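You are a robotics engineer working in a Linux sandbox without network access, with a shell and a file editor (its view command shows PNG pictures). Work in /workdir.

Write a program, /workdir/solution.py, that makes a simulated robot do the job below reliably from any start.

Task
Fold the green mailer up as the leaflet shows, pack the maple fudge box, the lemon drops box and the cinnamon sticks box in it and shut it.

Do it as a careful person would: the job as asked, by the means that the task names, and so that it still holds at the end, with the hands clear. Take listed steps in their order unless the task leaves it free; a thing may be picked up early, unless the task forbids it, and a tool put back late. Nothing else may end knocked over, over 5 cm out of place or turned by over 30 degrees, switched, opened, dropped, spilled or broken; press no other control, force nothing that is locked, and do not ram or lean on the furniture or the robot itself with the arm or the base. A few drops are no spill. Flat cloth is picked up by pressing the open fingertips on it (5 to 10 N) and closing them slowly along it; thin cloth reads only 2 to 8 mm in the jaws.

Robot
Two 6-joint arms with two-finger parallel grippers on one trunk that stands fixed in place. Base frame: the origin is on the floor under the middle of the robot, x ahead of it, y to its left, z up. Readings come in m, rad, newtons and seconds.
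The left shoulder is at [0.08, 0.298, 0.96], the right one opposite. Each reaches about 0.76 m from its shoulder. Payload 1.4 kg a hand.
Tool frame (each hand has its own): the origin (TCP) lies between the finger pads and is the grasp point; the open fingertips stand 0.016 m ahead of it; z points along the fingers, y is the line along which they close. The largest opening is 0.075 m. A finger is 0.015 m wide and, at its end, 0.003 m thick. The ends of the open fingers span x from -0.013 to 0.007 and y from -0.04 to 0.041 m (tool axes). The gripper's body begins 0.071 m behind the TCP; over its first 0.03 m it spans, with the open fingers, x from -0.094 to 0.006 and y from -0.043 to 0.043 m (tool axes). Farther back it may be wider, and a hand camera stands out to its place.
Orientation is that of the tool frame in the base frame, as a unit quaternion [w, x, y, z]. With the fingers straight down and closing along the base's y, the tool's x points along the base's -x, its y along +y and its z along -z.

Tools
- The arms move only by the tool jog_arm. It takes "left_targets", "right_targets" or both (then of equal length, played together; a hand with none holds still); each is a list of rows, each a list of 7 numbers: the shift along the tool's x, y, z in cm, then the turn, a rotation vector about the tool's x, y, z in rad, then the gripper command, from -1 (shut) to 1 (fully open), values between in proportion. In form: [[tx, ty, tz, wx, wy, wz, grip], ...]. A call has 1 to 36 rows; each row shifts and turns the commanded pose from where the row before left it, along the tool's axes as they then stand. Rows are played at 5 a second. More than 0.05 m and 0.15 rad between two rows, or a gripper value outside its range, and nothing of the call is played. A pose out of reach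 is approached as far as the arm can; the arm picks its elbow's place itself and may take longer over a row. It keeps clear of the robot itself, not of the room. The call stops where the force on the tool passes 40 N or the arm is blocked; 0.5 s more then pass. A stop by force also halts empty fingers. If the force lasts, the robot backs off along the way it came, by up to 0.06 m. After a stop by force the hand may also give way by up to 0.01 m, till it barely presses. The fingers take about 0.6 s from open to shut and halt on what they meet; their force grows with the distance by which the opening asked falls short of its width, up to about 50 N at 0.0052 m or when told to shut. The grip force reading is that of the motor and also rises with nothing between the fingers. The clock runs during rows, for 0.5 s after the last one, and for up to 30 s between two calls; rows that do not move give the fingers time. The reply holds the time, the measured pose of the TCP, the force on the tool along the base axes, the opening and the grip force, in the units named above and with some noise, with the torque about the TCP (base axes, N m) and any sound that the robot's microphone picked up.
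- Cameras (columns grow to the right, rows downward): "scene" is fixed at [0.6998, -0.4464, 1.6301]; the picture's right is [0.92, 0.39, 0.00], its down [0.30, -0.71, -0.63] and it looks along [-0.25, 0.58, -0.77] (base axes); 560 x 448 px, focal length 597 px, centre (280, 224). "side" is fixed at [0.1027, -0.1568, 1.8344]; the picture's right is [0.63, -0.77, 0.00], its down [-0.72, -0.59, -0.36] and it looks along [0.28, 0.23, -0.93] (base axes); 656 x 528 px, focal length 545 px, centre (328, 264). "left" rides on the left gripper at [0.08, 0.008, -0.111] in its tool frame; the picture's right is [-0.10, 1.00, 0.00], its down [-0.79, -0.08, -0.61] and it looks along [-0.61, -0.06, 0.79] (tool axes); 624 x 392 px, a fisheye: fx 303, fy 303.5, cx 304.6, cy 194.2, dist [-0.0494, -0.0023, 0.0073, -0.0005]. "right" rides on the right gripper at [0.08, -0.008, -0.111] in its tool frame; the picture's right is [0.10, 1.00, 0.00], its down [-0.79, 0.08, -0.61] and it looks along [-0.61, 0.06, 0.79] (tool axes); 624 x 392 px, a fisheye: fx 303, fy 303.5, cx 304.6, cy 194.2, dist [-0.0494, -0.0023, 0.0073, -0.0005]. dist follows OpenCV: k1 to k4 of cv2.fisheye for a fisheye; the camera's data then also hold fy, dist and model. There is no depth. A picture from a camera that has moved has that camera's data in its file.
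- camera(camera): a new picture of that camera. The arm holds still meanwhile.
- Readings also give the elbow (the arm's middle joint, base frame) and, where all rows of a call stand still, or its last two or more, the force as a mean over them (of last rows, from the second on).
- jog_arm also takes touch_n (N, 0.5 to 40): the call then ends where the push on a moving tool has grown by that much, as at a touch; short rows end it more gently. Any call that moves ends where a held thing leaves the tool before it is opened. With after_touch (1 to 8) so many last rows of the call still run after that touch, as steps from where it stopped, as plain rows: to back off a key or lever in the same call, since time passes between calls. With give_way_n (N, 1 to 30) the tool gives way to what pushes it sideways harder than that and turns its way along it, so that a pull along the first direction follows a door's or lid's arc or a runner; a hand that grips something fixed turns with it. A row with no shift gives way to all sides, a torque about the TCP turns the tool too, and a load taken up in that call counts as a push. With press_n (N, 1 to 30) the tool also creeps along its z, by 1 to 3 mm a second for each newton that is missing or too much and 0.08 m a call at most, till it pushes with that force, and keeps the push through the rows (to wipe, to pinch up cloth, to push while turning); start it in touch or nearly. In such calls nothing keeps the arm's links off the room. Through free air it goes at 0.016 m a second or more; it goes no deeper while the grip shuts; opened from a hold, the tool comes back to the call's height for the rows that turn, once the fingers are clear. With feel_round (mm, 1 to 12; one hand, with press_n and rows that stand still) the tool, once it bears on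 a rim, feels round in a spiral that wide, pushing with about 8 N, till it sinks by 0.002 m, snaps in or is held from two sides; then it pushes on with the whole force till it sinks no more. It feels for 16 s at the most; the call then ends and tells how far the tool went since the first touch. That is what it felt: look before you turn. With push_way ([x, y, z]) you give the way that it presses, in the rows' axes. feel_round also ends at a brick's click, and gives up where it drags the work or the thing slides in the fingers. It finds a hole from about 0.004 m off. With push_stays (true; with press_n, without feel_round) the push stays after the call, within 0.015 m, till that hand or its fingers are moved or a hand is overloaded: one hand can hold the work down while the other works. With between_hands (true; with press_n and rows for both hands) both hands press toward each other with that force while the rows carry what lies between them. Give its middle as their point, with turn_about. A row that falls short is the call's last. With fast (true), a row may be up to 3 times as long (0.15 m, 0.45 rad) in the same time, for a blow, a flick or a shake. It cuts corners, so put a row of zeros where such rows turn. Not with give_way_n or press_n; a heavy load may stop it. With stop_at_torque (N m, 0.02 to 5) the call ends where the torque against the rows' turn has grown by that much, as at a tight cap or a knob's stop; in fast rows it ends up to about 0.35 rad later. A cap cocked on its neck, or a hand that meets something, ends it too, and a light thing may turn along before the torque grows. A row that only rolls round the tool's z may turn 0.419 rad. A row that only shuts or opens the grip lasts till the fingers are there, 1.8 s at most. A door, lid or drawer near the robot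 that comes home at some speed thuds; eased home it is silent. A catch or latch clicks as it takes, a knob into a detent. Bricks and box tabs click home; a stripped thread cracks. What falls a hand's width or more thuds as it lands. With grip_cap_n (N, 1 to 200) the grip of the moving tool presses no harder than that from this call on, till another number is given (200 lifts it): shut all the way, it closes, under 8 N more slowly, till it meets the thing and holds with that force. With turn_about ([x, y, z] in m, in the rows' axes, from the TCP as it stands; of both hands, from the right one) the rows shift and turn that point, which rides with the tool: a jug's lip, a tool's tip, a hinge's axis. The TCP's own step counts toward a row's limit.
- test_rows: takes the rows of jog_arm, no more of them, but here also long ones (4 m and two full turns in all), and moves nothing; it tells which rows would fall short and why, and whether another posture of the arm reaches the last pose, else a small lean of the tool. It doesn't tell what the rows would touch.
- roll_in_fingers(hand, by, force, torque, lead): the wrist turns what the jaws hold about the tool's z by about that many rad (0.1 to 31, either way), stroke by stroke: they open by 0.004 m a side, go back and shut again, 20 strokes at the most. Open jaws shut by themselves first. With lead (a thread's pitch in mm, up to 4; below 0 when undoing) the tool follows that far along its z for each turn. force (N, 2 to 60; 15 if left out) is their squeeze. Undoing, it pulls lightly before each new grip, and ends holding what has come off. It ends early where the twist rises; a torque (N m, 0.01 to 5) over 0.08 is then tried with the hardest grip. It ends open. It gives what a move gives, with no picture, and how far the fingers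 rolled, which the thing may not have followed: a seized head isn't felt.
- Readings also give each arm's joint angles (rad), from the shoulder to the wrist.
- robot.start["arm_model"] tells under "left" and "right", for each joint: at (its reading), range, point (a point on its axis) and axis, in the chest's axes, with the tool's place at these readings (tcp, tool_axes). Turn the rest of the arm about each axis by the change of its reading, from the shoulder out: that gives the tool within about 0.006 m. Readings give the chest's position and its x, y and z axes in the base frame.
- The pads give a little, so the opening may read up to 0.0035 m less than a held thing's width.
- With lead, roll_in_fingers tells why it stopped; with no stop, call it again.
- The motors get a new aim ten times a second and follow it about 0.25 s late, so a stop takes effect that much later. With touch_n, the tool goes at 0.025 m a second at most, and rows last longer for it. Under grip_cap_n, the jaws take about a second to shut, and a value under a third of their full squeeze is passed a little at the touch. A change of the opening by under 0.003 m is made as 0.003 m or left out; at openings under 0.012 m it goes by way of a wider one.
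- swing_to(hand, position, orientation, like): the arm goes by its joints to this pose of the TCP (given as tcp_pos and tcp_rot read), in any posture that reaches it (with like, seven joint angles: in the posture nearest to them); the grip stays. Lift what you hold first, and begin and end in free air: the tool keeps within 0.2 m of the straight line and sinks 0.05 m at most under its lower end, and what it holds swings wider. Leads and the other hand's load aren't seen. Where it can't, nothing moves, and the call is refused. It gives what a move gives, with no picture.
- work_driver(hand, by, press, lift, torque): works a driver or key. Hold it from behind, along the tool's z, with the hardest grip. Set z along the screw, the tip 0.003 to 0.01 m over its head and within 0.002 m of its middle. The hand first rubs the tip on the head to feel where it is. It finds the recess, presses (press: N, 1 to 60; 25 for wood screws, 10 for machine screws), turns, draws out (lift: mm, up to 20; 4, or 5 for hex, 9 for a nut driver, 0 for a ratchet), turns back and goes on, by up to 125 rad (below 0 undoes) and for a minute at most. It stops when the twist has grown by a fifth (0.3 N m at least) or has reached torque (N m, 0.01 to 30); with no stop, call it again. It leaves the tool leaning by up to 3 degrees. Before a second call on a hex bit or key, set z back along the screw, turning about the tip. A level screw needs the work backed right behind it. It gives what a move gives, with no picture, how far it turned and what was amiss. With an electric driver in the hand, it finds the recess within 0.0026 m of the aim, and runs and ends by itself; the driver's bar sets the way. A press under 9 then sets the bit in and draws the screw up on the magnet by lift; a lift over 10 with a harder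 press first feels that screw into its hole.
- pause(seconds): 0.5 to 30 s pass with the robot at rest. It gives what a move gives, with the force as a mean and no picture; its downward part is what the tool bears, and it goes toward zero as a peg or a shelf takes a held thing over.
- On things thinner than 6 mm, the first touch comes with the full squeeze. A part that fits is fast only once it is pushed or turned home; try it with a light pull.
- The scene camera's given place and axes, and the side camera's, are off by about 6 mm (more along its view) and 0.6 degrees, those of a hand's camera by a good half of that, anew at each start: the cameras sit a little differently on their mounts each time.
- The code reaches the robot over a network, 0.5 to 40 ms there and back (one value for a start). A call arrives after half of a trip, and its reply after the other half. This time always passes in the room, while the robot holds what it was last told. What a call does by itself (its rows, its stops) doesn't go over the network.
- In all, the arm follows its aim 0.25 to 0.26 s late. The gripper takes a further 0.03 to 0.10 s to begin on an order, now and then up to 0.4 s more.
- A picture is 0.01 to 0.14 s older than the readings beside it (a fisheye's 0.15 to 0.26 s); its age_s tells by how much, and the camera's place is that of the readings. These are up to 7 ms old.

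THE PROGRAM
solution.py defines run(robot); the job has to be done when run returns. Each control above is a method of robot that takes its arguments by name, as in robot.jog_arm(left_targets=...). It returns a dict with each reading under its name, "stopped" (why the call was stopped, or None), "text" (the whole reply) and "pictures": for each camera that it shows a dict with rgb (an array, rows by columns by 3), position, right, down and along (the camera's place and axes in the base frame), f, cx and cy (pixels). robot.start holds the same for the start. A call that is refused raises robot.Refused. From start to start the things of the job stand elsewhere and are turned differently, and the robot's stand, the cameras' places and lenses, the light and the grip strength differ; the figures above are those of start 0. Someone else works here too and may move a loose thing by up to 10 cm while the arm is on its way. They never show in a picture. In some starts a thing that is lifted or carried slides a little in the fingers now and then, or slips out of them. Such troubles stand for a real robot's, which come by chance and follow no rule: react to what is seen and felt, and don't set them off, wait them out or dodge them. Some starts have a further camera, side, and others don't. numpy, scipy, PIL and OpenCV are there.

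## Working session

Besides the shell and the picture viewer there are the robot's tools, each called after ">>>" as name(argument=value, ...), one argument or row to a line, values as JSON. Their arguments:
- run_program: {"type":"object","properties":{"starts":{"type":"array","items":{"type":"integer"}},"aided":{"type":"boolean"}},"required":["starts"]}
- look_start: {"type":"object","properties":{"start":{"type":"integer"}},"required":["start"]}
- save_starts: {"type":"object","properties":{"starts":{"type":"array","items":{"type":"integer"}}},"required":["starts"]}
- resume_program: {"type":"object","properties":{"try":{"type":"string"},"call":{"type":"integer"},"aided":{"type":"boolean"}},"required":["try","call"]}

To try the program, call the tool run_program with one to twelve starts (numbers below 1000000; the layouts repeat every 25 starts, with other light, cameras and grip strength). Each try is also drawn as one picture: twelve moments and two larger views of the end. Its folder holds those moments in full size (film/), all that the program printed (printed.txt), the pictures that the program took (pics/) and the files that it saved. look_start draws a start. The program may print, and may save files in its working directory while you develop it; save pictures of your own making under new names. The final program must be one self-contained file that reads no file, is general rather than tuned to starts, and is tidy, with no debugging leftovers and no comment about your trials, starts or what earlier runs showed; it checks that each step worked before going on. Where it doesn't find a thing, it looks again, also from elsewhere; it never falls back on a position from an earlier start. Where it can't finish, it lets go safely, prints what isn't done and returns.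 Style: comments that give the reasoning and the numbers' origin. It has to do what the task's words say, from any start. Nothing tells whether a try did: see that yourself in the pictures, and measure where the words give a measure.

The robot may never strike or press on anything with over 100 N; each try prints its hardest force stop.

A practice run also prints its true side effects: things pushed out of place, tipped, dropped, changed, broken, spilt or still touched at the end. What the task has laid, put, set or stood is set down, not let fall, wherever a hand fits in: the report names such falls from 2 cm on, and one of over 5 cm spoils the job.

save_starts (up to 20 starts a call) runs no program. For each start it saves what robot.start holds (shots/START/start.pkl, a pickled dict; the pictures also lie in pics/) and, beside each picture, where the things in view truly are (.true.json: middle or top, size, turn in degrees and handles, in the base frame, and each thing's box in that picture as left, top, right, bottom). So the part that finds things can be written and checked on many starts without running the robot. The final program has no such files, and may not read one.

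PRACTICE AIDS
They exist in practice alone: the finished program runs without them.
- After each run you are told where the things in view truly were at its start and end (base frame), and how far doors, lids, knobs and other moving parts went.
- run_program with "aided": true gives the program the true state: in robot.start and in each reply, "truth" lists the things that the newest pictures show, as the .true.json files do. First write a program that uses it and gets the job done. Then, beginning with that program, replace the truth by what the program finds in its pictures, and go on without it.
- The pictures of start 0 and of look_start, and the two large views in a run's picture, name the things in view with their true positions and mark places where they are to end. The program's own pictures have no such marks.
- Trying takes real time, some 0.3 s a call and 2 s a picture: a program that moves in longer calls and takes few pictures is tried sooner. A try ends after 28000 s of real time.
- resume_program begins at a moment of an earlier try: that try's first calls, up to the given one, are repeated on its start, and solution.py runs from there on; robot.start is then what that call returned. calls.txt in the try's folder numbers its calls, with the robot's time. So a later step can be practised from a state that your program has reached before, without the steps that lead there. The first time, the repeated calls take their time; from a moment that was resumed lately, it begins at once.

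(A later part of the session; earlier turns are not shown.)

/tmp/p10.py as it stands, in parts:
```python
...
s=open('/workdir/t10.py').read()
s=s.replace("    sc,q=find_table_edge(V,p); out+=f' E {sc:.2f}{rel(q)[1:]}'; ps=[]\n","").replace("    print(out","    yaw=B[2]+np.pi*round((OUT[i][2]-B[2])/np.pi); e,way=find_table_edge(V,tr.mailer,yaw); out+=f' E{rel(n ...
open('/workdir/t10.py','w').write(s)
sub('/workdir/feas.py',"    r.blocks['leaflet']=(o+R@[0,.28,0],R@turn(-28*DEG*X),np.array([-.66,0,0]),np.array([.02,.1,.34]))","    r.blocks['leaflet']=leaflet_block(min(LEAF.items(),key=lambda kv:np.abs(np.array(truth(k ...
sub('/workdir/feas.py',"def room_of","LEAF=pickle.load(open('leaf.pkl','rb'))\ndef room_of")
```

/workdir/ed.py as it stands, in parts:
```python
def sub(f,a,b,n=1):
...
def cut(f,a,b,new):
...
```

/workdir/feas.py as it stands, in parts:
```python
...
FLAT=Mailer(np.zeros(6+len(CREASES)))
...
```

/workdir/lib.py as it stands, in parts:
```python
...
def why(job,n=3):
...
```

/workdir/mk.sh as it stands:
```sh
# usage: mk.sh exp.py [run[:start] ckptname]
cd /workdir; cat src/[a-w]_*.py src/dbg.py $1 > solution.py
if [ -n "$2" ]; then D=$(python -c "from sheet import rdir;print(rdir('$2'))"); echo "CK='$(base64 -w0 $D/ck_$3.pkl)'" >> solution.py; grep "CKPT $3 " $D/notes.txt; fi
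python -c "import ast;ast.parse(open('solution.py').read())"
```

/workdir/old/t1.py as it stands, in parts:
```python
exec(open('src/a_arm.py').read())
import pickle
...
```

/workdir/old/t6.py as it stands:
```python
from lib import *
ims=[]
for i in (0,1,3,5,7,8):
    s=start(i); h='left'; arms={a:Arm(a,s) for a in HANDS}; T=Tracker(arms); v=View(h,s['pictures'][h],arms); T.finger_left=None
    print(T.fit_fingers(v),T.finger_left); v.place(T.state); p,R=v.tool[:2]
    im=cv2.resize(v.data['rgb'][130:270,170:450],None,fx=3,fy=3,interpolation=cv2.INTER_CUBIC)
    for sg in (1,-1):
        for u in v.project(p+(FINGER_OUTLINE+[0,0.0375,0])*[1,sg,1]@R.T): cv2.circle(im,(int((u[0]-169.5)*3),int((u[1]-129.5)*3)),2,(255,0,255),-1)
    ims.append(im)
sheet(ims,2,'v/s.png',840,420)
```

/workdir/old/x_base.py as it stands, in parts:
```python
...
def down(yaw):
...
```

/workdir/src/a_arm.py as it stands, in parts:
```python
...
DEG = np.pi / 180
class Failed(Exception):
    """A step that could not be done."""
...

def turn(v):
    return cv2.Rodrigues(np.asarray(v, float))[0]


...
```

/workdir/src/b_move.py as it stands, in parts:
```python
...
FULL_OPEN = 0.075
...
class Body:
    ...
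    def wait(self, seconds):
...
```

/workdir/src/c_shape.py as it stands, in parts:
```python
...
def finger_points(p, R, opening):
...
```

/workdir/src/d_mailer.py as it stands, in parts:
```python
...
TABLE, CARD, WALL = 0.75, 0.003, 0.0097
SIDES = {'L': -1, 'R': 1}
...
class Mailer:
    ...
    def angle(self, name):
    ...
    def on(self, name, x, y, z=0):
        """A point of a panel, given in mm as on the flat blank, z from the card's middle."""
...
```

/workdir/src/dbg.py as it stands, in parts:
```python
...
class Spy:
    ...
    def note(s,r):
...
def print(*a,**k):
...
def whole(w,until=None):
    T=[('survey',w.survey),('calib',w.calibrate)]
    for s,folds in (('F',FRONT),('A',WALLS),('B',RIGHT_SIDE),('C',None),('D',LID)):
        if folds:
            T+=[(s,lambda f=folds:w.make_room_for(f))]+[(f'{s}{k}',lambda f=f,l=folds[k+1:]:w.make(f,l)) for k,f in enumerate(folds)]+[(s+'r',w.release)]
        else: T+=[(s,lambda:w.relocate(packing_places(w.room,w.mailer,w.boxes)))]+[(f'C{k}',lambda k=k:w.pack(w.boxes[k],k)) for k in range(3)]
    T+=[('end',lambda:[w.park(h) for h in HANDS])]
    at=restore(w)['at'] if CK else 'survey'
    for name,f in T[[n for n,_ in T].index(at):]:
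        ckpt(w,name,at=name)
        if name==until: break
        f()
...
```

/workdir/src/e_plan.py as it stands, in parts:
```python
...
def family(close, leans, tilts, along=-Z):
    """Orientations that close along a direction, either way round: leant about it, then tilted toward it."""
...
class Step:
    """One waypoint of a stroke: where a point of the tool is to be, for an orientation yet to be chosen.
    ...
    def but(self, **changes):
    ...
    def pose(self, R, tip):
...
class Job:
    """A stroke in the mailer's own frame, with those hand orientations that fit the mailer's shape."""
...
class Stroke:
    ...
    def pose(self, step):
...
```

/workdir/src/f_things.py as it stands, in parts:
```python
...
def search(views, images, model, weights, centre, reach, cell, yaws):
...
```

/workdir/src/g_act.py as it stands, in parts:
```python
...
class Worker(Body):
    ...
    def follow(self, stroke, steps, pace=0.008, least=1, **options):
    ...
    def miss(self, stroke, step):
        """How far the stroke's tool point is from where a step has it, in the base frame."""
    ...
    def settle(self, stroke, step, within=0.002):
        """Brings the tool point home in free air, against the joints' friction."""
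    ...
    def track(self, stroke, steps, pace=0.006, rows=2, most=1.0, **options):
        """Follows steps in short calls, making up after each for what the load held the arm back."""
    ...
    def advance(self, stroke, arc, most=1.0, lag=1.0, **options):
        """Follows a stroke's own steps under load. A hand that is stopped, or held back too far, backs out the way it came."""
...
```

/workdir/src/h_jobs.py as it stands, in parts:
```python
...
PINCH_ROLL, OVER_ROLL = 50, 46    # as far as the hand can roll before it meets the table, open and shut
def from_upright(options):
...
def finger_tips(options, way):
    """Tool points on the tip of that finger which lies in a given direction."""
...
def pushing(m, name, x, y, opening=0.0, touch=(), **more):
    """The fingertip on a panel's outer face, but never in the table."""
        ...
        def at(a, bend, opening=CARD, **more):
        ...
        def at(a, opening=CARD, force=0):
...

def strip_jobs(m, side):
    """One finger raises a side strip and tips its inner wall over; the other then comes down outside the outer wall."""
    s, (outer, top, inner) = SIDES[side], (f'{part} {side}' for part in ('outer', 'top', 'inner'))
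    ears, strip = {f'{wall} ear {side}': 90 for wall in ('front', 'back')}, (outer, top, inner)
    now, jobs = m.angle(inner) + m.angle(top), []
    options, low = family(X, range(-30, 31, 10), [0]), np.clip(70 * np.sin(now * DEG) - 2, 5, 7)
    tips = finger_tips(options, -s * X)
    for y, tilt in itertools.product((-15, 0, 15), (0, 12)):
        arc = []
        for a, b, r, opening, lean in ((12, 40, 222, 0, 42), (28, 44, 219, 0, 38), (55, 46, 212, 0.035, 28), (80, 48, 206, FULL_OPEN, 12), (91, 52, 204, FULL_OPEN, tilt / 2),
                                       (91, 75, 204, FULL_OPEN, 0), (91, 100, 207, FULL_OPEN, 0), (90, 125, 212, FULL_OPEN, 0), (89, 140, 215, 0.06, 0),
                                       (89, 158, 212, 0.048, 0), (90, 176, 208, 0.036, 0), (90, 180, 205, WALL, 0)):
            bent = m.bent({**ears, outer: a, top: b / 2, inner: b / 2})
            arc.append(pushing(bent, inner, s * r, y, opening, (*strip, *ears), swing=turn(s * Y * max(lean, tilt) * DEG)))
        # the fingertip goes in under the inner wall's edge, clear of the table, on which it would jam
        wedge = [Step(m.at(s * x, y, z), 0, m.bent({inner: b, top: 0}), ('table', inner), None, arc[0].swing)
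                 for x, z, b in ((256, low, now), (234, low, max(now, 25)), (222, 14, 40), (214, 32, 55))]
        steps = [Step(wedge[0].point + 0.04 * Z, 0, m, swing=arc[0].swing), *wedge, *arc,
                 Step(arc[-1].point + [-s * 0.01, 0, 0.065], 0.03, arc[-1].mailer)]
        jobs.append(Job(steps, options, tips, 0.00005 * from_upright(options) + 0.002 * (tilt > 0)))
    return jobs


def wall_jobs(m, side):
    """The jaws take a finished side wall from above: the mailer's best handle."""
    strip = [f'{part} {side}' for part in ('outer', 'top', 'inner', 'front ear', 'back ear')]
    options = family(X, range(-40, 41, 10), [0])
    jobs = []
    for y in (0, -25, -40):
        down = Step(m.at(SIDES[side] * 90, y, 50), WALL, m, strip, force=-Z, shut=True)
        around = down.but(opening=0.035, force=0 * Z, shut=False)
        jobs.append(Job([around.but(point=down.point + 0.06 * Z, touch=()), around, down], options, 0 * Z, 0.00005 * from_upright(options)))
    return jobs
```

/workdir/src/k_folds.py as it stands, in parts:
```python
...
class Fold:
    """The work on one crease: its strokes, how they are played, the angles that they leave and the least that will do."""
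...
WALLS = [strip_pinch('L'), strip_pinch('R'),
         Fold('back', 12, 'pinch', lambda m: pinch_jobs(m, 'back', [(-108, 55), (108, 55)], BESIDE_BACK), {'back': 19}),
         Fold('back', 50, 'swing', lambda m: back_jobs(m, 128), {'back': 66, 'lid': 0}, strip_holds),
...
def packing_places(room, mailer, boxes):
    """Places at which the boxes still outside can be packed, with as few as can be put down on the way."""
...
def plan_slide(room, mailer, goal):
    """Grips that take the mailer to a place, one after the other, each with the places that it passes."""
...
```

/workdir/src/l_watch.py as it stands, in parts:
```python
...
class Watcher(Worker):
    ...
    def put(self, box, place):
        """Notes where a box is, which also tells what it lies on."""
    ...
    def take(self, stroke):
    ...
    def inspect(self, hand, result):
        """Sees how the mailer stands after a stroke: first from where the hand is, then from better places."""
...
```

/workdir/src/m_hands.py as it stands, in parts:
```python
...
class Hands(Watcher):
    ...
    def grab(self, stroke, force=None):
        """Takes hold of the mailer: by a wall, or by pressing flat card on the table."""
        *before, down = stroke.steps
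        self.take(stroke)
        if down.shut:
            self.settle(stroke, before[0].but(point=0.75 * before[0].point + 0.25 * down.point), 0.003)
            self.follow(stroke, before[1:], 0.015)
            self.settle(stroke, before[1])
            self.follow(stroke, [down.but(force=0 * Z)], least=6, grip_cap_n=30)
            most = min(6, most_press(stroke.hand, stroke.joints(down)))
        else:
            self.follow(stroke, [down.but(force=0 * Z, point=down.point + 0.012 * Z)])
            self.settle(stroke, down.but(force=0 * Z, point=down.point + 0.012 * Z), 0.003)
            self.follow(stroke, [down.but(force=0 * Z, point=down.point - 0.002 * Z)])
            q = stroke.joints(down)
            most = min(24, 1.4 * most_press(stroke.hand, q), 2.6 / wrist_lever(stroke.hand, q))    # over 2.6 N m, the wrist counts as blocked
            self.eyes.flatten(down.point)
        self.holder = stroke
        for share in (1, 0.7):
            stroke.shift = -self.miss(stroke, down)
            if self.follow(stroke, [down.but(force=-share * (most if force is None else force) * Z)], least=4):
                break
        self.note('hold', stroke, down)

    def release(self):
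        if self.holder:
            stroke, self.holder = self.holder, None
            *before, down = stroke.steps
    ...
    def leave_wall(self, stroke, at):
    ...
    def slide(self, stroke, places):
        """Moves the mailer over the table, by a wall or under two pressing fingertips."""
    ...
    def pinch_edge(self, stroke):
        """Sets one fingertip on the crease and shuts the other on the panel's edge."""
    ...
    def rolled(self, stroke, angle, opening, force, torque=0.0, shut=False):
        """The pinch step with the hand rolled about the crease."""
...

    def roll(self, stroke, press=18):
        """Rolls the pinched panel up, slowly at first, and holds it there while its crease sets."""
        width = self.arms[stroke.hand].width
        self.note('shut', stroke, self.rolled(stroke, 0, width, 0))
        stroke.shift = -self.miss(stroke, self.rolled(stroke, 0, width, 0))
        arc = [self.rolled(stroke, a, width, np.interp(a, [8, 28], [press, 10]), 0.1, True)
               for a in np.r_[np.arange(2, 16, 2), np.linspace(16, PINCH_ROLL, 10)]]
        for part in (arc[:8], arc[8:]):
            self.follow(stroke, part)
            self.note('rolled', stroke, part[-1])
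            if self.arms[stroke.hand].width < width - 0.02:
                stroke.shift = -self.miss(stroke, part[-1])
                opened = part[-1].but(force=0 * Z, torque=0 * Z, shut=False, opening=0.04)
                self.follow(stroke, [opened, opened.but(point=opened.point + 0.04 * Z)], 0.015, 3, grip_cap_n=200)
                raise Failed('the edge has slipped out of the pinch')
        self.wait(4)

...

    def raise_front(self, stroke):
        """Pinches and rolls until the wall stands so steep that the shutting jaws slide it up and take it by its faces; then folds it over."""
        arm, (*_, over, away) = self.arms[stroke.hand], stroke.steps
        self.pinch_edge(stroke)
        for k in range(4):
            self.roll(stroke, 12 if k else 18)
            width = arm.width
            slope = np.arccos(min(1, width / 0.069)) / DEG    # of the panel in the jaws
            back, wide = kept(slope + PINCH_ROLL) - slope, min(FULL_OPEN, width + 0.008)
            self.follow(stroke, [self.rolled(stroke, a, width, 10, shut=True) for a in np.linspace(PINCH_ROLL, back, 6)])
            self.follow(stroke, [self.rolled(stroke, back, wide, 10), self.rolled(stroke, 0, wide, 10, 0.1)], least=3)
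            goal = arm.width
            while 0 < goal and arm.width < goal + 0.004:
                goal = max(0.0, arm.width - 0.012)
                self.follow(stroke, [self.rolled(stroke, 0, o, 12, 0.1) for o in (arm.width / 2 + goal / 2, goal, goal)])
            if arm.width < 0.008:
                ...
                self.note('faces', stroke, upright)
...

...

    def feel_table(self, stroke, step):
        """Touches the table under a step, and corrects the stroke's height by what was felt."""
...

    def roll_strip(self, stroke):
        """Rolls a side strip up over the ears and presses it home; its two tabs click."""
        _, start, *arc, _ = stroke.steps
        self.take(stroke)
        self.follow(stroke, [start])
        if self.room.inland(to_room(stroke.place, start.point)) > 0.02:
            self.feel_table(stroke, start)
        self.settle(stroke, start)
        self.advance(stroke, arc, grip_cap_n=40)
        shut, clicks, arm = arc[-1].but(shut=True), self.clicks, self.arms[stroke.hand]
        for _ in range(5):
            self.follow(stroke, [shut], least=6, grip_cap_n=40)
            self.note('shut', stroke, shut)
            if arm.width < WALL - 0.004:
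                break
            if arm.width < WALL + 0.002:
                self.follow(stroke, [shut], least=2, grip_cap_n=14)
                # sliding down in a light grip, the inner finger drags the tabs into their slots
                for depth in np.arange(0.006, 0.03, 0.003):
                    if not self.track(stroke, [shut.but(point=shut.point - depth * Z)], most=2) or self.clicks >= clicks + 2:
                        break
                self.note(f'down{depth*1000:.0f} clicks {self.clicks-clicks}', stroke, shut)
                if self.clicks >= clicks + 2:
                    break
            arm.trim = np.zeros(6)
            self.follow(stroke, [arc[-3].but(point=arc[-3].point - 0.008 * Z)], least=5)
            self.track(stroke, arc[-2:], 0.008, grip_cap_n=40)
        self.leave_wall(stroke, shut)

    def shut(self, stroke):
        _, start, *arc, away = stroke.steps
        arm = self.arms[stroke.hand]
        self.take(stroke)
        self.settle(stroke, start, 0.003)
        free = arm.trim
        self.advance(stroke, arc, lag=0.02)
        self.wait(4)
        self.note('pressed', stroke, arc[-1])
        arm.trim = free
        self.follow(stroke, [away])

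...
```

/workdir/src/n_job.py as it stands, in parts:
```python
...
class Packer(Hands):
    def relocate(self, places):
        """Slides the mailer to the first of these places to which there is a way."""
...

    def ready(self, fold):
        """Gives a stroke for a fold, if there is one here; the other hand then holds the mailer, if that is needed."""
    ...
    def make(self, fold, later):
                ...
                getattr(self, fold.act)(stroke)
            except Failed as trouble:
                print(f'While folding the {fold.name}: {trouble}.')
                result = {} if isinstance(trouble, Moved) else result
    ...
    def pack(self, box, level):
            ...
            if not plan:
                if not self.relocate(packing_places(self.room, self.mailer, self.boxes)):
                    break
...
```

```bash
cd /workdir && sed -n '/^class Tracker/,$p' src/f_see.py
```

```text
class Tracker:
    def __init__(self, arms):
        self.arms = arms
        size = np.zeros(MOUNT['side'].stop)
        size[MAILER] = [0.02, 0.02, 0.0003, 0.001, 0.001, 0.1] + [0.002] * len(CREASES)
        for name in CAMERAS:    # the task's figures for the mounts; for the joints, its 2 to 6 degrees
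            size[MOUNT[name]] = np.array([0.006, 0.006, 0.009, 0.0105, 0.0105, 0.0105]) * (0.6 if name in HANDS else 1)
        for hand in HANDS:
            size[LASTING[hand]], size[PASSING[hand]] = [0.02, 0.03, 0.04, 0.04, 0.04, 0.04], PASSING_SIZE
        self.state, self.spread = np.zeros(len(size)), np.diag(size ** 2)
        self.posture = {hand: arms[hand].q_read for hand in HANDS}

    @property
    def mailer(self):
        return Mailer(self.state[MAILER])

    def reset(self, index, value, size):
        self.state[index] = value
        self.spread[index] = self.spread[:, index] = 0
        self.spread[index, index] = size ** 2

    def expect(self, angles, size):
        for name, angle in angles.items():
            self.reset(INDEX[name], angle * DEG, size * DEG)

    def loosen(self, shift, angle):
        """The mailer may have slid by so many metres and turned by so many degrees."""
        for k, size in ((0, shift), (1, shift), (5, angle * DEG)):
            self.spread[k, k] += size ** 2

    def moved_to(self, place):
        for k, value, size in zip((0, 1, 5), place, (0.008, 0.008, 0.07)):
            self.reset(k, value, size)

    def rest(self, held):
        """With its back wall only a little up, the free blank tips over until its heavier lid lies on the table."""
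        back = INDEX['back']
        tipped = not held and 3 < self.mailer.angle('back') < 40
        self.loosen(0.01 * abs(np.hypot(*self.state[3:5]) - tipped * self.state[back]), 0)
        for k, share, size in zip((2, 3, 4), tipped * np.r_[PANELS['back'].crease[1], -self.mailer.axes[:2, 0]], (0.0003, 0.001, 0.001)):
            self.reset(k, share * self.state[back], size * (1 + 6 * tipped))
            self.spread[k] += share * self.spread[back]
            self.spread[:, k] += share * self.spread[:, back]

    def flatten(self, point):
        """Fingertips press on the blank, and on the inner wall that may lie there."""
        name = 'inner ' + 'LR'[int(point[0] > 0)]
        self.pressed = {name: min(self.mailer.angle(name), 10)} if abs(point[0]) > 0.17 else {}    # what such a crease springs back to
        self.expect(dict.fromkeys(self.pressed, 0), 1)
        self.rest(True)

    def unflatten(self):
        self.expect(self.pressed, 4)
        self.rest(False)

    def stir(self, names):
        """Work on some creases may have shifted the mailer, and moved the others within their friction."""
        self.loosen(0.003, 1)
        near = [PANELS[name].parent for name in names] + [name for name in CREASES if PANELS[name].parent in names]
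        for name in CREASES:
            self.spread[INDEX[name], INDEX[name]] += (DEG * (0.5 if name.startswith('top') else 4 if name in near else 1)) ** 2

    def fork(self):
        twin = copy.copy(self)
        twin.state, twin.spread = self.state.copy(), self.spread.copy()
        return twin

    def follow_arms(self):
        for hand, arm in self.arms.items():
            moved = np.abs(arm.q_read - self.posture[hand])
            keep = np.exp(-np.minimum(moved, 0.02) * 10 - moved.sum() / 2)
            s = PASSING[hand]
            self.state[s] *= keep
            self.spread[s] *= keep[:, None]
            self.spread[:, s] *= keep
            self.spread[s, s] += np.diag((1 - keep ** 2) * PASSING_SIZE ** 2)
            self.posture[hand], arm.error = arm.q_read, self.state[LASTING[hand]] + self.state[s]

    def solve(self, state, slopes, offsets, sigmas, groups, scale):
        """One robust Gauss-Newton step. Samples along one edge share their errors, so they count as three."""
        share = np.minimum(1, 3 / np.bincount(groups)[groups]) / sigmas ** 2
        wanted = offsets + slopes @ (state - self.state)
        prior, left = np.linalg.inv(self.spread), offsets
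        for k in range(6):
            weight = share / (1 + (left / np.maximum(scale / 1.5 ** k, sigmas)) ** 2) ** 2
            spread = np.linalg.inv(prior + slopes.T * weight @ slopes)
            change = spread @ (slopes.T @ (weight * wanted))
            left = wanted - slopes @ change
        return self.state + change, spread, left

    def fit(self, views, rounds=7):
        """Fits the model's edges to the pictures."""
        state, spread = self.state, self.spread
        for k in range(rounds):
            parts = []
            for n, view in enumerate(views):
                view.place(state)
                e = Edges(view, Mailer(state[MAILER]))
                pixel = view.data['f'] / e.far / 1000    # pixels to a millimetre
                doubt = np.sqrt(np.maximum(dot(e.slopes @ (spread + self.spread / 4 ** k), e.slopes), 0))
                reach = np.clip(2.5 * doubt + 2 + pixel, 3, 40)
                sigmas = np.hypot(0.4, 0.45 * pixel) * (1 + 0.4 * e.kind)
                parts.append((e.slopes, *e.find(view, reach), sigmas, e.edge + 200 * n, reach, e.panel, e.kind))
            slopes, offsets, found, sigmas, groups, reach, panel, kind = map(np.concatenate, zip(*parts))
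            good = found.copy()
            if found.any():
                state, spread, left = self.solve(state, slopes[found], offsets[found], sigmas[found], groups[found], reach[found])
                good[found] = np.abs(left) < 2.5 * sigmas[found]
        surprise = (state - self.state) @ np.linalg.solve(self.spread, state - self.state)
        return Fit(state, spread, panel, kind, good, surprise)

    def accept(self, state, spread):
        self.state, self.spread = state, (spread + spread.T) / 2
        self.follow_arms()

    def fit_fingers(self, view):
        """Finds a hand camera's seat from its own open fingertips, seen against the card."""
        state, opening = self.state, view.arms[view.name][1]
        # the dark fingers mirror some green, so here the plain excess of green tells card from finger
        card = 0.35 * view.excess / max(10, np.percentile(view.excess[120:240, 180:440], 75))
        t = np.linspace(0.1, 0.9, 6)[:, None]
        local = np.vstack([a + (b - a) * t for a, b in zip(FINGER_OUTLINE, FINGER_OUTLINE[1:])])
        along = np.repeat(np.diff(FINGER_OUTLINE, axis=0), len(t), 0)
        local, along, inward = (np.vstack([v * [1, s, 1] for s in (1, -1)]) for v in
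                                (local + opening / 2 * Y, along, [0, 0.005, -0.02] - local))
        groups, shift = np.arange(len(local)) // len(t), np.zeros((len(local), 2))
        for k, reach in enumerate((4, 4, 3, 3)):
            view.place(state)
            p, R = view.tool[:2]
            points = p + local @ R.T
            pixels, normals = view.normals(points, along @ R.T, inward @ R.T)
            if k == 0:
                tries = np.stack(np.meshgrid(np.arange(-32, 33), np.arange(-26, 27)), -1).reshape(-1, 1, 2)
                fit = np.clip(view.sample(card, pixels + tries - 2 * normals) - view.sample(card, pixels + tries + 2 * normals), -0.3, 0.3)
                shift = np.vstack([np.broadcast_to(tries[half.sum(1).argmax()], (half.shape[1], 2)) for half in np.split(fit, 2, 1)])
            offsets, found = likeliest(view, pixels + shift, normals, np.full(len(local), float(reach)), functools.partial(green_ends, view, 0, green=card))
            offsets, shift = offsets + dot(shift, normals), 0 * shift
            if min(half.mean() for half in np.split(found, 2)) < 0.5:
                return False
            slopes = np.einsum('nij,nj->ni', view.camera_motion(points), view.slope(points, normals))
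            slopes[:, :MOUNT['left'].start] = 0
            state, spread, left = self.solve(state, slopes[found], offsets[found], np.full(found.sum(), 0.9), groups[found], np.full(found.sum(), 60.0 if k == 0 else 4.0))
        if np.median(np.abs(left)) > 1:
            return False
        self.accept(state, spread)
        return True
```

```bash
cd /workdir && cp -r src src_062 && python - <<'E'
from ed import *
# ear pinch
cut('m_hands.py','    def roll(self','    def raise_front','''    def roll(self, stroke, press=18, squeeze=9):
        """Rolls the pinched panel up, slowly at first, and holds it there while its crease sets."""
        width = self.arms[stroke.hand].width
        self.note('shut', stroke, self.rolled(stroke, 0, width, 0))
        stroke.shift = -self.miss(stroke, self.rolled(stroke, 0, width, 0))
        arc = [self.rolled(stroke, a, width, np.interp(a, [8, 28], [press, 10]), 0.1, True)
               for a in np.r_[np.arange(2, 16, 2), np.linspace(16, PINCH_ROLL, 10)]]
        for part, cap in ((arc[:4], 9), (arc[4:8], squeeze), (arc[8:], squeeze)):
            self.follow(stroke, part, grip_cap_n=cap)
            self.note('rolled', stroke, part[-1])
            if self.arms[stroke.hand].width < width - 0.02:
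                stroke.shift = -self.miss(stroke, part[-1])
                opened = part[-1].but(force=0 * Z, torque=0 * Z, shut=False, opening=0.04)
                self.follow(stroke, [opened, opened.but(point=opened.point + 0.04 * Z)], 0.015, 3, grip_cap_n=200)
                raise Failed('the edge has slipped out of the pinch')
        self.wait(4)

    def pinch(self, stroke, squeeze=9):
        self.pinch_edge(stroke)
        self.roll(stroke, squeeze=squeeze)
        self.follow(stroke, [self.rolled(stroke, PINCH_ROLL, FULL_OPEN, 0)], least=3, grip_cap_n=200)
        self.follow(stroke, stroke.steps[-1:])

    def pinch_ear(self, stroke):
        self.pinch(stroke, 18)    # the ear has to lift the back wall and the whole lid

''')
sub('k_folds.py',"Fold('back', 12, 'pinch',","Fold('back', 12, 'pinch_ear',")
# holder check
sub('m_hands.py','''        self.note('hold', stroke, down)
''','''        self.note('hold', stroke, down)
        if self.arms[stroke.hand].width > WALL + 0.004 if down.shut else abs(self.miss(stroke, down)[2]) > 0.01:
            self.release()
            raise Failed('the hand has not got hold of the mailer')
''')
# strip
cut('m_hands.py','    def feel_table','    def shut(self','''    def roll_strip(self, stroke):
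        """Rolls a side strip up over the ears and presses it home."""
        _, down, start, *arc, _ = stroke.steps
        arm = self.arms[stroke.hand]
        self.take(stroke)
        self.follow(stroke, [start])
        if down.force.any():    # the gap under the strip is narrow, so the height is taken from the table itself
            self.follow(stroke, [down], least=4)
            stroke.shift = (finger_points(*arm.pose(), arm.width)[:, 2].min() - TABLE) * Z
            print('table', stroke.shift[2].round(4))    #D
        self.settle(stroke, start)
        held = self.arms[self.holder.hand].pose()[0]
        for part in (arc[:3], arc[3:6], arc[6:]):    # the holding arm gives way, and the mailer with it
            stroke.shift[:2] = (self.arms[self.holder.hand].pose()[0] - held)[:2]
            self.advance(stroke, part, grip_cap_n=40)
        shut, tries = arc[-1].but(shut=True), 3
        for _ in range(8):    # the inner wall's edge may catch on the floor; each squeeze gets it further
            self.follow(stroke, [shut], least=6, grip_cap_n=40)
            self.note('shut', stroke, shut)
            tries -= arm.width < WALL + 0.002
            if arm.width < WALL - 0.004 or arm.width < WALL + 0.002 and (self.latch(stroke, shut) or not tries):
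                break
            arm.trim = np.zeros(6)
            self.follow(stroke, [arc[-3].but(point=arc[-3].point - 0.008 * Z)], least=5)
            self.track(stroke, arc[-2:], 0.008, grip_cap_n=40)
        self.leave_wall(stroke, shut)

    def latch(self, stroke, shut):
        """Sliding down the wall in a light grip, the inner finger drags the two tabs into their slots; each clicks."""
        goal = self.clicks + 2
        self.follow(stroke, [shut.but(shut=False, opening=WALL + 0.006)], least=3)
        self.follow(stroke, [shut], least=7, grip_cap_n=14)
        for depth in np.arange(0.006, 0.028, 0.003):
            if self.clicks >= goal or not self.track(stroke, [shut.but(point=shut.point - depth * Z, force=-4 * Z)], most=2):
                break
        self.note(f'down{depth*1000:.0f} clicks {self.clicks-goal+2} g {self.reply[stroke.hand+"_grip_force"]}', stroke, shut)
        return self.clicks >= goal

''')
cut('h_jobs.py','def strip_jobs','def wall_jobs','''# A strip's way up and over: the outer wall's angle, that of top and inner wall together, the spot on
# the inner wall that the one finger pushes (mm), the opening and the hand's lean.
STRIP_WAY = ((12, 40, 220, 0, 42), (28, 44, 213, 0, 38), (55, 44, 202, 0.035, 28), (80, 42, 197, FULL_OPEN, 12), (91, 50, 197, FULL_OPEN, 3),
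             (91, 75, 200, FULL_OPEN, 0), (91, 100, 206, FULL_OPEN, 0), (90, 125, 212, FULL_OPEN, 0), (89, 140, 215, 0.06, 0),
             (89, 158, 212, 0.048, 0), (90, 176, 208, 0.036, 0), (90, 180, 205, WALL, 0))


def strip_jobs(m, side):
    """One finger raises a side strip and tips its inner wall over; the other then comes down outside the outer wall."""
    s, (outer, top, inner) = SIDES[side], (f'{part} {side}' for part in ('outer', 'top', 'inner'))
    ears = {f'{wall} ear {side}': 90 for wall in ('front', 'back')}
    now, touch, jobs = m.angle(inner) + m.angle(top), (outer, top, inner, *ears), []
    options, low = family(X, range(-30, 31, 10), [0]), np.clip(70 * np.sin(now * DEG) - 2, 5, 7)
    for y, tilt in itertools.product((-15, 0, 15), (0, 12)):
        arc = [pushing(m.bent({**ears, outer: a, top: b / 2, inner: b / 2}), inner, s * r, y, opening, touch, swing=turn(s * Y * max(lean, tilt) * DEG))
               for a, b, r, opening, lean in STRIP_WAY]
        if now < 60:    # the fingertip goes in under the inner wall's edge, clear of the table, on which it would jam
            way = [Step(m.at(s * x, y, z), 0, m.bent({inner: b, top: 0}), ('table', inner), None, arc[0].swing)
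                   for x, z, b in ((256, low, now), (234, low, max(now, 25)), (224, 17, 40), (214, 32, 55))] + arc
            first = [way[0].but(point=way[0].point + 0.04 * Z, mailer=m, touch=()), way[0].but(point=m.at(s * 256, y, -2), force=-3 * Z)]
        else:    # a strip that has come undone is still curled: the outer finger raises it by its outer wall
            way = []
            for a, opening, lean in [(a, FULL_OPEN, 45) for a in np.linspace(max(m.angle(outer) - 15, 8), 91, 5)] + [(91, 0.062, 20), (91, 0.052, tilt)]:
                bent, swing = m.bent({**ears, outer: a, inner: m.angle(inner) + 20 * (lean < 20)}), turn(s * Y * lean * DEG)
                way.append(Step(bent.on(outer, s * 152, y, -1.5) - s * opening * swing @ X, opening, bent, ('table', *touch), None, swing))
            way += arc[-4:]
            first = [way[0].but(back=0.06, mailer=m, touch=()), way[0]]
        steps = [*first, *way, Step(arc[-1].point + [-s * 0.01, 0, 0.065], 0.03, arc[-1].mailer)]
        jobs.append(Job(steps, options, finger_tips(options, -s * X), 0.00005 * from_upright(options) + 0.002 * (tilt > 0)))
    return jobs


''')
sub('a_arm.py','''def turn(v):''','''class NoPlace(Failed):
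    """The arms cannot do a step, wherever the mailer is put."""


def turn(v):''')
cut('n_job.py','    def relocate','    def ready','''    def relocate(self, search, things):
        """Slides the mailer to the first place that a search offers and to which there is a way."""
        for _ in range(4):
            self.release()
            plans = (plan_slide(self.room, self.mailer, place) for place in search(self.room, self.mailer, things))
            legs = next((legs for legs in plans if legs is not None), None)
            if legs is None:
                break
            print('relocate', [(s.hand, *way[-1][:2].round(3).tolist(), round(way[-1][2] / DEG)) for s, way in legs])    #D
            try:
                for stroke, way in legs:
                    self.slide(stroke, way)
                    self.inspect(stroke.hand, {})
                return True
            except Failed as trouble:
                print(f'While moving the mailer: {trouble}.')
                self.release()
                self.inspect(stroke.hand, {})
        return False

    def make_room_for(self, folds):
        """One place for all these folds if there is any, else one for the first few."""
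        if not any(self.relocate(folding_places, folds[:n]) for n in sorted({len(folds), (len(folds) + 1) // 2, 1})[::-1]):
            raise NoPlace(f'there is no place at which the {folds[0].name} can be folded')

''')
sub('n_job.py','''            except Failed as trouble:
                print(f'While folding''','''            except NoPlace:
                raise
            except Failed as trouble:
                print(f'While folding''')
sub('n_job.py','self.relocate(packing_places(self.room, self.mailer, self.boxes))','self.relocate(packing_places, self.boxes)',2)
sub('dbg.py','w.relocate(packing_places(w.room,w.mailer,w.boxes))','w.relocate(packing_places,w.boxes)')
E
cat > t23.py <<'E'
from feas import *
base=FLAT.bent({'front':89,'back':89,'lid':-31,**{f'{p} ear {s}':87 for p in('front','back') for s in 'LR'}})
for st in ({'inner':22},{'inner':9},{'outer':52,'top':36,'inner':72},{'outer':20,'top':60,'inner':60},{'outer':70,'top':50,'inner':70}):
  for sd in 'LR':
    m=base.bent({f'{k} {sd}':v for k,v in st.items()}); J=strip_jobs(m,sd); print(st,sd,[len(j.kept) for j in J])
    if not any(len(j.kept) for j in J): why(J[2],2)
E
python t23.py
```

```text
{'inner': 22} L [3, 3, 3, 1, 1, 1]
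{'inner': 22} R [3, 3, 3, 1, 1, 1]
{'inner': 9} L [3, 3, 3, 1, 1, 1]
{'inner': 9} R [3, 3, 3, 1, 1, 1]
{'outer': 52, 'top': 36, 'inner': 72} L [4, 4, 5, 3, 3, 3]
{'outer': 52, 'top': 36, 'inner': 72} R [4, 4, 5, 3, 3, 3]
{'outer': 20, 'top': 60, 'inner': 60} L [4, 4, 5, 3, 3, 3]
{'outer': 20, 'top': 60, 'inner': 60} R [4, 4, 5, 3, 3, 3]
{'outer': 70, 'top': 50, 'inner': 70} L [4, 4, 5, 3, 3, 3]
{'outer': 70, 'top': 50, 'inner': 70} R [4, 4, 5, 3, 3, 3]
```

```bash
cd /workdir && (OMP_NUM_THREADS=1 python t6.py 0 1 2 3 4 5 6 7 8 9 10 11 12 > t6a.txt 2>&1 &) ; (OMP_NUM_THREADS=1 python t6.py 13 14 15 16 17 18 19 20 21 22 23 24 > t6b.txt 2>&1 &); sleep 570; cat t6a.txt t6b.txt
```

```text
0 (0.33,0.27,-36) | F  l2 1s | A (0.34,0.25,-92)R l12l12l9r10l9l11l-0l-3l11l10l7 8s | B (0.34,0.23,-84)L r2r4r3 2s | C (0.34,0.27,-84)Ll5*l2l4 22s | D (0.30,0.21,-92)L r11l3r6l9 20s
1 (0.33,0.19,-35) | F  l2 1s | A (0.35,0.17,-91)k5L l12l12l9r10l9l11l-0l-3l12l10l3 12s | B (0.35,0.19,-83)L r2r4r7 4s | C (0.35,0.11,-39)Lr4l-1l3 19s | D (0.35,0.09,-71)L l11l9r6l9 18s
2 (0.24,0.21,-25) | F FAIL l2 0s | A n1 l12 (0.35,0.22,-94)Ln1 l12 (0.29,0.16,-62)k16Rn1 l9 FAIL ?l8l11 (0.33,0.14,-102)Ln3 l-0l-3l10l10 (0.31,0.22,-78)R l7 72s | B (0.35,0.22,-86)L r2r4r3 2s | C (0.27,0.14,-86)Lr4r6l5 20s | D (0.31,0.12,-94)R r11l4r6l9 15s
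3 (0.32,0.23,-44) | F  l2 1s | A (0.34,0.21,-92)R l12l12l9r10l9l9l-0l-3l12l10l6 8s | B (0.34,0.21,-84)L r2r4r7 3s | C (0.34,0.13,-18)Lr4l4l4 23s | D (0.30,0.21,-90)L r2l-1r-1l10 17s
4 (0.42,-0.14,-80) | F (0.36,-0.15,-80)R r2 1s | A (0.36,-0.01,-104)L l12r7l9r10l7l11l-0l-4l11l10l7 8s | B (0.38,-0.01,-96)L r2r4r7 7s | C r4r6r6 29s | D (0.36,-0.03,-112)L r11l6r6r9 16s
5 (0.31,0.15,-65) | F  l2 1s | A (0.33,0.13,-89)L l12l12l9r10l9l8l-0l-3l12l10l7 8s | B (0.33,0.13,-81)L r2r4r7 4s | C (0.33,0.13,-59)Lr4r5l4 22s | D (0.37,0.11,-67)L l11l9r-1l9 22s
6 (0.35,0.23,-42) | F  l2 1s | A (0.35,0.21,-90)k1L l12l12l9r10l7l10l-0l-3l10l10l7 8s | B (0.35,0.21,-82)L r2r4r3 3s | C (0.35,0.21,-60)Lr5*l3*l1 17s | D (0.31,0.21,-92)L r11l6r6l9 20s
7 (0.39,0.27,-49) | F  l2 1s | A (0.36,0.25,-89)L l12l12l9r-1l2l10l-0l-3l10l10l7 7s | B (0.34,0.25,-81)Ln2 r2r4 (0.34,0.23,-65)L r3 5s | C (0.34,0.27,-65)Ll5*l0l3 16s | D (0.32,0.23,-81)L r11l6r6l9 19s
8 (0.40,0.19,-44) | F  l2 1s | A (0.36,0.21,-92)L l12l12l9r10l6l10l-0l-3l10l10l7 7s | B (0.38,0.21,-84)L r2r4r3 3s | C (0.38,0.21,-62)Lr5*l2*l1 15s | D (0.32,0.21,-86)L r11l6r6l9 23s
13 (0.28,0.19,-17) | F (0.30,0.17,-17)L l2 1s | A FAIL l12l12 (0.33,0.20,-94)Ln1 l9r10l9l8 (0.33,0.08,-94)L l-0l-4l5l6l6 27s | B (0.35,0.16,-86)L r2r4r7 3s | C (0.27,0.12,-86)Lr4r6l4 23s | D (0.31,0.12,-94)L r11l4r6l9 21s
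14 (0.32,0.23,-78) | F  l2 1s | A (0.34,0.21,-94)R l12l12l9r10l9l11l-0l-3l11l10l7 8s | B (0.34,0.21,-86)L r2r4r7 3s | C (0.34,0.13,-42)Lr4l-1l3 19s | D (0.30,0.21,-90)L r3l-0r-0l10 18s
15 (0.32,0.21,-7) | F  l2 1s | A FAIL l12l12 (0.33,0.22,-94)L l9r10l9l8l-3l-3l11l10l3 25s | B (0.35,0.20,-86)L r2r4r7 3s | C (0.31,0.12,-130)Lr4l4l4 21s | D (0.31,0.16,-98)L r11l-2r6l9 16s
16 (0.32,0.30,-65) | F  l2 1s | A (0.34,0.24,-89)L l12l12l9r10l9l8l-0l-3l11l10l7 7s | B (0.34,0.24,-81)L r2r4r3 2s | C (0.34,0.28,-81)Lr5*l2l4 22s | D (0.32,0.20,-89)L r11l6r6l9 23s
17 (0.34,0.25,-68) | F  l2 1s | A (0.36,0.21,-92)L l12l12l9r10l9l10l-0l-3l10l10l7 7s | B (0.36,0.21,-84)L r2r4r3 3s | C (0.36,0.21,-62)Ll4*l3*l1 19s | D (0.32,0.17,-94)L r11l6r6l9 23s
18 (0.29,0.15,-52) | F  l2 1s | A (0.33,0.13,-84)k8Rn6 l12l12l9r10l9l5l-0 (0.35,0.15,-92)L l-3l12l10l7 29s | B  r1r4r7 4s | C (0.31,0.15,-48)Rr4r5l4 25s | D (0.31,0.19,-88)R r9l6r6l9 25s
19 (0.28,0.17,-41) | F (0.30,0.15,-41)L l2 1s | A FAIL l12l12 (0.33,0.22,-102)k3Ln1 l9r10l9l10 (0.35,0.14,-86)L l-0l-3l12l10l7 31s | B  r0r4r7 3s | C (0.27,0.10,-86)Lr4r6l4 24s | D (0.31,0.12,-94)L r11l4r6l9 21s
20 (0.32,0.16,-16) | F  l2 1s | A (0.34,0.12,-80)k1Ln1 l12l12l9 (0.36,0.14,-88)L r10l9l11l-0l-3l12l10l3 44s | B  r2r4r7 4s | C (0.32,0.14,-44)Lr4r5l4 22s | D (0.36,0.10,-68)L l11l9r6l9 20s
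```

```bash
cd /workdir && sleep 120; tail -n 4 t6a.txt t6b.txt; sh mk.sh x_run.py; python lint.py | tail -5
```

```text
==> t6a.txt <==
7 (0.39,0.27,-49) | F  l2 1s | A (0.36,0.25,-89)L l12l12l9r-1l2l10l-0l-3l10l10l7 7s | B (0.34,0.25,-81)Ln2 r2r4 (0.34,0.23,-65)L r3 5s | C (0.34,0.27,-65)Ll5*l0l3 16s | D (0.32,0.23,-81)L r11l6r6l9 19s
8 (0.40,0.19,-44) | F  l2 1s | A (0.36,0.21,-92)L l12l12l9r10l6l10l-0l-3l10l10l7 7s | B (0.38,0.21,-84)L r2r4r3 3s | C (0.38,0.21,-62)Lr5*l2*l1 15s | D (0.32,0.21,-86)L r11l6r6l9 23s
9 (0.32,0.04,-82) | F (0.33,0.17,-82)L l2 1s | A (0.33,0.17,-90)k3L l12l12l9r10l9l8l-0l-3l12l10l7 12s | B (0.35,0.17,-90)L r2r4r7 5s | C (0.31,0.09,-90)Lr4r6r6 45s | D  r11l6r6l9 31s
10 (0.30,0.21,-48) | F  l2 1s | A (0.34,0.21,-96)R l12l12l9r10l9l11l-0l-3l11l10l7 9s | B (0.36,0.21,-88)L r2r4r7 4s | C (0.32,0.13,-44)Lr4l-1l3 23s | D (0.32,0.15,-92)L r11l6r6l9 21s

==> t6b.txt <==
20 (0.32,0.16,-16) | F  l2 1s | A (0.34,0.12,-80)k1Ln1 l12l12l9 (0.36,0.14,-88)L r10l9l11l-0l-3l12l10l3 44s | B  r2r4r7 4s | C (0.32,0.14,-44)Lr4r5l4 22s | D (0.36,0.10,-68)L l11l9r6l9 20s
21 (0.31,0.28,-40) | F  l2 1s | A (0.35,0.22,-88)R l12l12l9r-1l9l11l-0l-3l11l10l3 7s | B (0.35,0.22,-80)L r2r4r3 3s | C (0.35,0.26,-80)Lr6*l2l4 21s | D (0.31,0.20,-88)L r10l6r6l9 23s
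22 (0.34,0.20,-20) | F  l2 1s | A (0.34,0.18,-92)k1R l12l12l9r10l9l8l-0l-3l11l10l7 9s | B (0.36,0.18,-84)L r2r4r7 3s | C (0.36,0.10,-18)Lr4l-1l3 21s | D (0.36,0.04,-66)L l11l9r6l9 19s
23 (0.39,0.17,-69) | F  l2 1s | A (0.35,0.18,-93)L l12l12l9r10l9l11l-0l-3l11l10l7 8s | B (0.37,0.18,-85)L r2r4r7 3s | C (0.33,0.10,-41)Lr4l-1l3 17s | D (0.33,0.16,-89)L r11l6r6l9 19s
unknown self attrs {'__dict__'}
unused globals ['Panel', 'VERBOSE', 'cmp', 'run', 'snap', 'sync']
unused methods ['__getattr__', 'ang', 'fold_all', 'frame', 'pack_all']
unused attrs []
```

>>> run_program(
  starts=[25,26,28,29,30,33,42,48,34,45],
  aided=true,
)

```text
start 25: the program ran to its end; ended at 458 s after 268 calls; force stops 0; side effects: none; picture: runs/063_start25/film.png
truly, at the start (base frame, m): green mailer middle [0.325, 0.269, 0.751], turned -36.0 degrees; maple fudge box middle [0.546, -0.062, 0.774], turned -45.0 degrees; green mailer inside top [0.327, 0.272, 0.753], turned -36.0 degrees; lemon drops box middle [0.608, 0.0, 0.774], turned -45.0 degrees; cinnamon sticks box middle [0.67, 0.062, 0.774], turned -45.0 degrees; green mailer front wall middle [0.271, 0.195, 0.751], turned to 0.0 degrees (shut 90.0, open 0.0); green mailer back wall middle [0.379, 0.343, 0.751], turned to -0.0 degrees (shut 90.0, open 0.0); green mailer left outer wall middle [0.221, 0.345, 0.751], turned to -0.0 degrees (shut 90.0, open 0.0); green mailer left front ear middle [0.179, 0.264, 0.751], turned to -0.0 degrees (shut 90.0, open 0.0); green mailer right front ear middle [0.364, 0.128, 0.751], turned to -0.0 degrees (shut 90.0, open 0.0); green mailer right outer wall middle [0.429, 0.193, 0.751], turned to -0.0 degrees (shut 90.0, open 0.0); green mailer left back ear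 middle [0.286, 0.41, 0.751], turned to 0.0 degrees (shut 90.0, open 0.0); green mailer left wall top middle [0.19, 0.368, 0.751], turned to 0.0 degrees (shut 90.0, open 0.0); green mailer right back ear middle [0.472, 0.274, 0.751], turned to 0.0 degrees (shut 90.0, open 0.0); green mailer right wall top middle [0.461, 0.17, 0.751], turned to 0.0 degrees (shut 90.0, open 0.0); green mailer left inner wall middle [0.159, 0.391, 0.751], turned to 0.0 degrees (shut 90.0, open 0.0)
truly, at the end (base frame, m): green mailer middle [0.298, 0.216, 0.768], turned -74.0 degrees; maple fudge box middle [0.546, -0.062, 0.774], turned -45.0 degrees; green mailer inside top [0.302, 0.217, 0.769], turned -74.0 degrees; lemon drops box middle [0.608, 0.0, 0.774], turned -45.0 degrees; cinnamon sticks box middle [0.67, 0.062, 0.774], turned -45.0 degrees; green mailer front wall middle [0.232, 0.197, 0.817], turned to 49.2 degrees (shut 90.0, open 0.0); green mailer back wall middle [0.384, 0.241, 0.752], turned to 17.5 degrees (shut 90.0, open 0.0); green mailer right front ear middle [0.265, 0.086, 0.816], turned to -0.0 degrees (shut 90.0, open 0.0); green mailer left front ear middle [0.2, 0.307, 0.816], turned to -0.8 degrees (shut 90.0, open 0.0); green mailer right outer wall middle [0.334, 0.092, 0.768], turned to 0.0 degrees (shut 90.0, open 0.0); green mailer left outer wall middle [0.262, 0.34, 0.768], turned to 0.1 degrees (shut 90.0, open 0.0); green mailer right back ear middle [0.415, 0.13, 0.752], turned to -0.1 degrees (shut 90.0, open 0.0); green mailer left back ear middle [0.35, 0.351, 0.752], turned to 0.5 degrees (shut 90.0, open 0.0); green mailer right wall top middle [0.345, 0.055, 0.768], turned to -0.5 degrees (shut 90.0, open 0.0); green mailer left wall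 top middle [0.251, 0.377, 0.768], turned to -0.7 degrees (shut 90.0, open 0.0); green mailer lid middle [0.471, 0.266, 0.752], turned to -0.7 degrees (shut 90.0, open 0.0)
truly, parts that move: green mailer front wall turns from 90 (shut) to 0 (open) degrees: 0 at the start, 0 to 99.2 on the way, 49.2 at the end; green mailer back wall turns from 90 (shut) to 0 (open) degrees: -0 at the start, -0.4 to 47.7 on the way, 17.5 at the end; green mailer left outer wall turns from 90 (shut) to 0 (open) degrees: -0 at the start, -0.1 to 0.3 on the way, 0.1 at the end; green mailer left front ear turns from 90 (shut) to 0 (open) degrees: -0 at the start, -11.8 to 2.5 on the way, -0.8 at the end; green mailer right front ear turns from 90 (shut) to 0 (open) degrees: -0 at the start, -0 to -0 on the way, -0 at the end; green mailer right outer wall turns from 90 (shut) to 0 (open) degrees: -0 at the start, -0.1 to 0.3 on the way, 0 at the end; green mailer left back ear turns from 90 (shut) to 0 (open) degrees: 0 at the start, 0 to 0.5 on the way, 0.5 at the end; green mailer left wall top turns from 90 (shut) to 0 (open) degrees: 0 at the start, -0.8 to 4.8 on the way, -0.7 at the end
While folding the front: the edge has slipped out of the pinch.
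FAILED the back does not stay folded
calls 268 wall 518 cpu 106

start 26: the program ran to its end; ended at 1073 s after 767 calls; force stops 0; side effects: none; picture: runs/063_start26/film.png
truly, at the start (base frame, m): green mailer middle [0.329, 0.19, 0.751], turned -35.0 degrees; maple fudge box middle [0.546, -0.133, 0.774], turned -45.0 degrees; green mailer inside top [0.331, 0.193, 0.753], turned -35.0 degrees; lemon drops box middle [0.608, -0.071, 0.774], turned -45.0 degrees; cinnamon sticks box middle [0.67, -0.009, 0.774], turned -45.0 degrees; green mailer front wall middle [0.277, 0.114, 0.751], turned to 0.0 degrees (shut 90.0, open 0.0); green mailer left front ear middle [0.182, 0.18, 0.751], turned to -0.0 degrees (shut 90.0, open 0.0); green mailer left outer wall middle [0.222, 0.263, 0.751], turned to -0.0 degrees (shut 90.0, open 0.0); green mailer back wall middle [0.381, 0.266, 0.751], turned to -0.0 degrees (shut 90.0, open 0.0); green mailer right front ear middle [0.372, 0.05, 0.751], turned to -0.0 degrees (shut 90.0, open 0.0); green mailer left wall top middle [0.19, 0.285, 0.751], turned to 0.0 degrees (shut 90.0, open 0.0); green mailer right outer wall middle [0.435, 0.117, 0.751], turned to -0.0 degrees (shut 90.0, open 0.0); green mailer left back ear middle [0.285, 0.33, 0.751], turned to 0.0 degrees (shut 90.0, open 0.0); green mailer left inner wall middle [0.159, 0.307, 0.751], turned to 0.0 degrees (shut 90.0, open 0.0); green mailer right back ear middle [0.475, 0.199, 0.751], turned to 0.0 degrees (shut 90.0, open 0.0); green mailer right wall top middle [0.467, 0.095, 0.751], turned to 0.0 degrees (shut 90.0, open 0.0)
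truly, at the end (base frame, m): green mailer middle [0.33, 0.127, 0.751], turned -46.0 degrees; maple fudge box middle [0.331, 0.125, 0.761], turned 135.0 degrees; green mailer inside top [0.333, 0.13, 0.753], turned -46.0 degrees; lemon drops box middle [0.608, -0.07, 0.774], turned -45.0 degrees; cinnamon sticks box middle [0.67, -0.009, 0.774], turned -45.0 degrees; presents board middle [0.608, -0.071, 0.758], turned -45.0 degrees; green mailer right lid wing middle [0.469, 0.11, 0.867], turned to -0.8 degrees (shut 90.0, open 0.0); green mailer right wall top middle [0.392, 0.062, 0.823], turned to 81.0 degrees (shut 90.0, open 0.0); green mailer right outer wall middle [0.394, 0.059, 0.787], turned to 89.7 degrees (shut 90.0, open 0.0); green mailer right inner wall middle [0.389, 0.064, 0.789], turned to 98.4 degrees (shut 90.0, open 0.0); green mailer lid middle [0.394, 0.188, 0.868], turned to -33.5 degrees (shut 90.0, open 0.0); green mailer back wall middle [0.371, 0.166, 0.787], turned to 89.1 degrees (shut 90.0, open 0.0); green mailer tuck flap middle [0.429, 0.222, 0.939], turned to 0.2 degrees (shut 90.0, open 0.0); green mailer front wall middle [0.289, 0.088, 0.787], turned to 89.7 degrees (shut 90.0, open 0.0); green mailer left wall top middle [0.267, 0.192, 0.823], turned to 80.2 degrees (shut 90.0, open 0.0); green mailer left back ear middle [0.29, 0.214, 0.786], turned to 89.5 degrees (shut 90.0, open 0.0)
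truly, parts that move: green mailer front wall turns from 90 (shut) to 0 (open) degrees: 0 at the start, 0 to 161.1 on the way, 89.7 at the end; green mailer left front ear turns from 90 (shut) to 0 (open) degrees: -0 at the start, -72.2 to 146.5 on the way, 89.5 at the end; green mailer left outer wall turns from 90 (shut) to 0 (open) degrees: -0 at the start, -7.8 to 90.4 on the way, 89.7 at the end; green mailer back wall turns from 90 (shut) to 0 (open) degrees: -0 at the start, -0.5 to 98.7 on the way, 89.1 at the end; green mailer right front ear turns from 90 (shut) to 0 (open) degrees: -0 at the start, -72.2 to 155.7 on the way, 89.5 at the end; green mailer left wall top turns from 90 (shut) to 0 (open) degrees: 0 at the start, -5.9 to 91.3 on the way, 80.2 at the end; green mailer right outer wall turns from 90 (shut) to 0 (open) degrees: -0 at the start, -2.3 to 90.4 on the way, 89.7 at the end; green mailer left back ear turns from 90 (shut) to 0 (open) degrees: 0 at the start, -75.3 to 142.7 on the way, 89.5 at the end
While folding the front: the edge has slipped out of the pinch.
While folding the front: the edge has slipped out of the pinch.
While packing the lemon drops box: it is not where it was.
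While packing the lemon drops box: it is not where it was.
While packing the lemon drops box: it is not where it was.
While packing the lemon drops box: it is not where it was.
While packing the lemon drops box: it is not where it was.
While packing the lemon drops box: it is not where it was.
While packing the lemon drops box: it is not where it was.
FAILED the lemon drops box is not in the mailer
calls 767 wall 1023 cpu 96

start 28: the program ran to its end; ended at 219 s after 141 calls; force stops 0; side effects: none; picture: runs/063_start28/film.png
truly, at the start (base frame, m): green mailer middle [0.318, 0.235, 0.751], turned -44.0 degrees; maple fudge box middle [0.511, -0.098, 0.774], turned -45.0 degrees; green mailer inside top [0.321, 0.238, 0.753], turned -44.0 degrees; lemon drops box middle [0.573, -0.035, 0.774], turned -45.0 degrees; cinnamon sticks box middle [0.635, 0.027, 0.774], turned -45.0 degrees; green mailer back wall middle [0.382, 0.301, 0.751], turned to -0.0 degrees (shut 90.0, open 0.0); green mailer front wall middle [0.254, 0.169, 0.751], turned to 0.0 degrees (shut 90.0, open 0.0); green mailer left outer wall middle [0.225, 0.325, 0.751], turned to -0.0 degrees (shut 90.0, open 0.0); green mailer left back ear middle [0.298, 0.38, 0.751], turned to 0.0 degrees (shut 90.0, open 0.0); green mailer right outer wall middle [0.411, 0.145, 0.751], turned to -0.0 degrees (shut 90.0, open 0.0); green mailer left front ear middle [0.172, 0.25, 0.751], turned to -0.0 degrees (shut 90.0, open 0.0); green mailer right back ear middle [0.464, 0.22, 0.751], turned to 0.0 degrees (shut 90.0, open 0.0); green mailer right front ear middle [0.338, 0.09, 0.751], turned to -0.0 degrees (shut 90.0, open 0.0); green mailer left wall top middle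 [0.197, 0.352, 0.751], turned to 0.0 degrees (shut 90.0, open 0.0); green mailer right wall top middle [0.439, 0.118, 0.751], turned to 0.0 degrees (shut 90.0, open 0.0); green mailer lid middle [0.445, 0.366, 0.751], turned to -0.0 degrees (shut 90.0, open 0.0)
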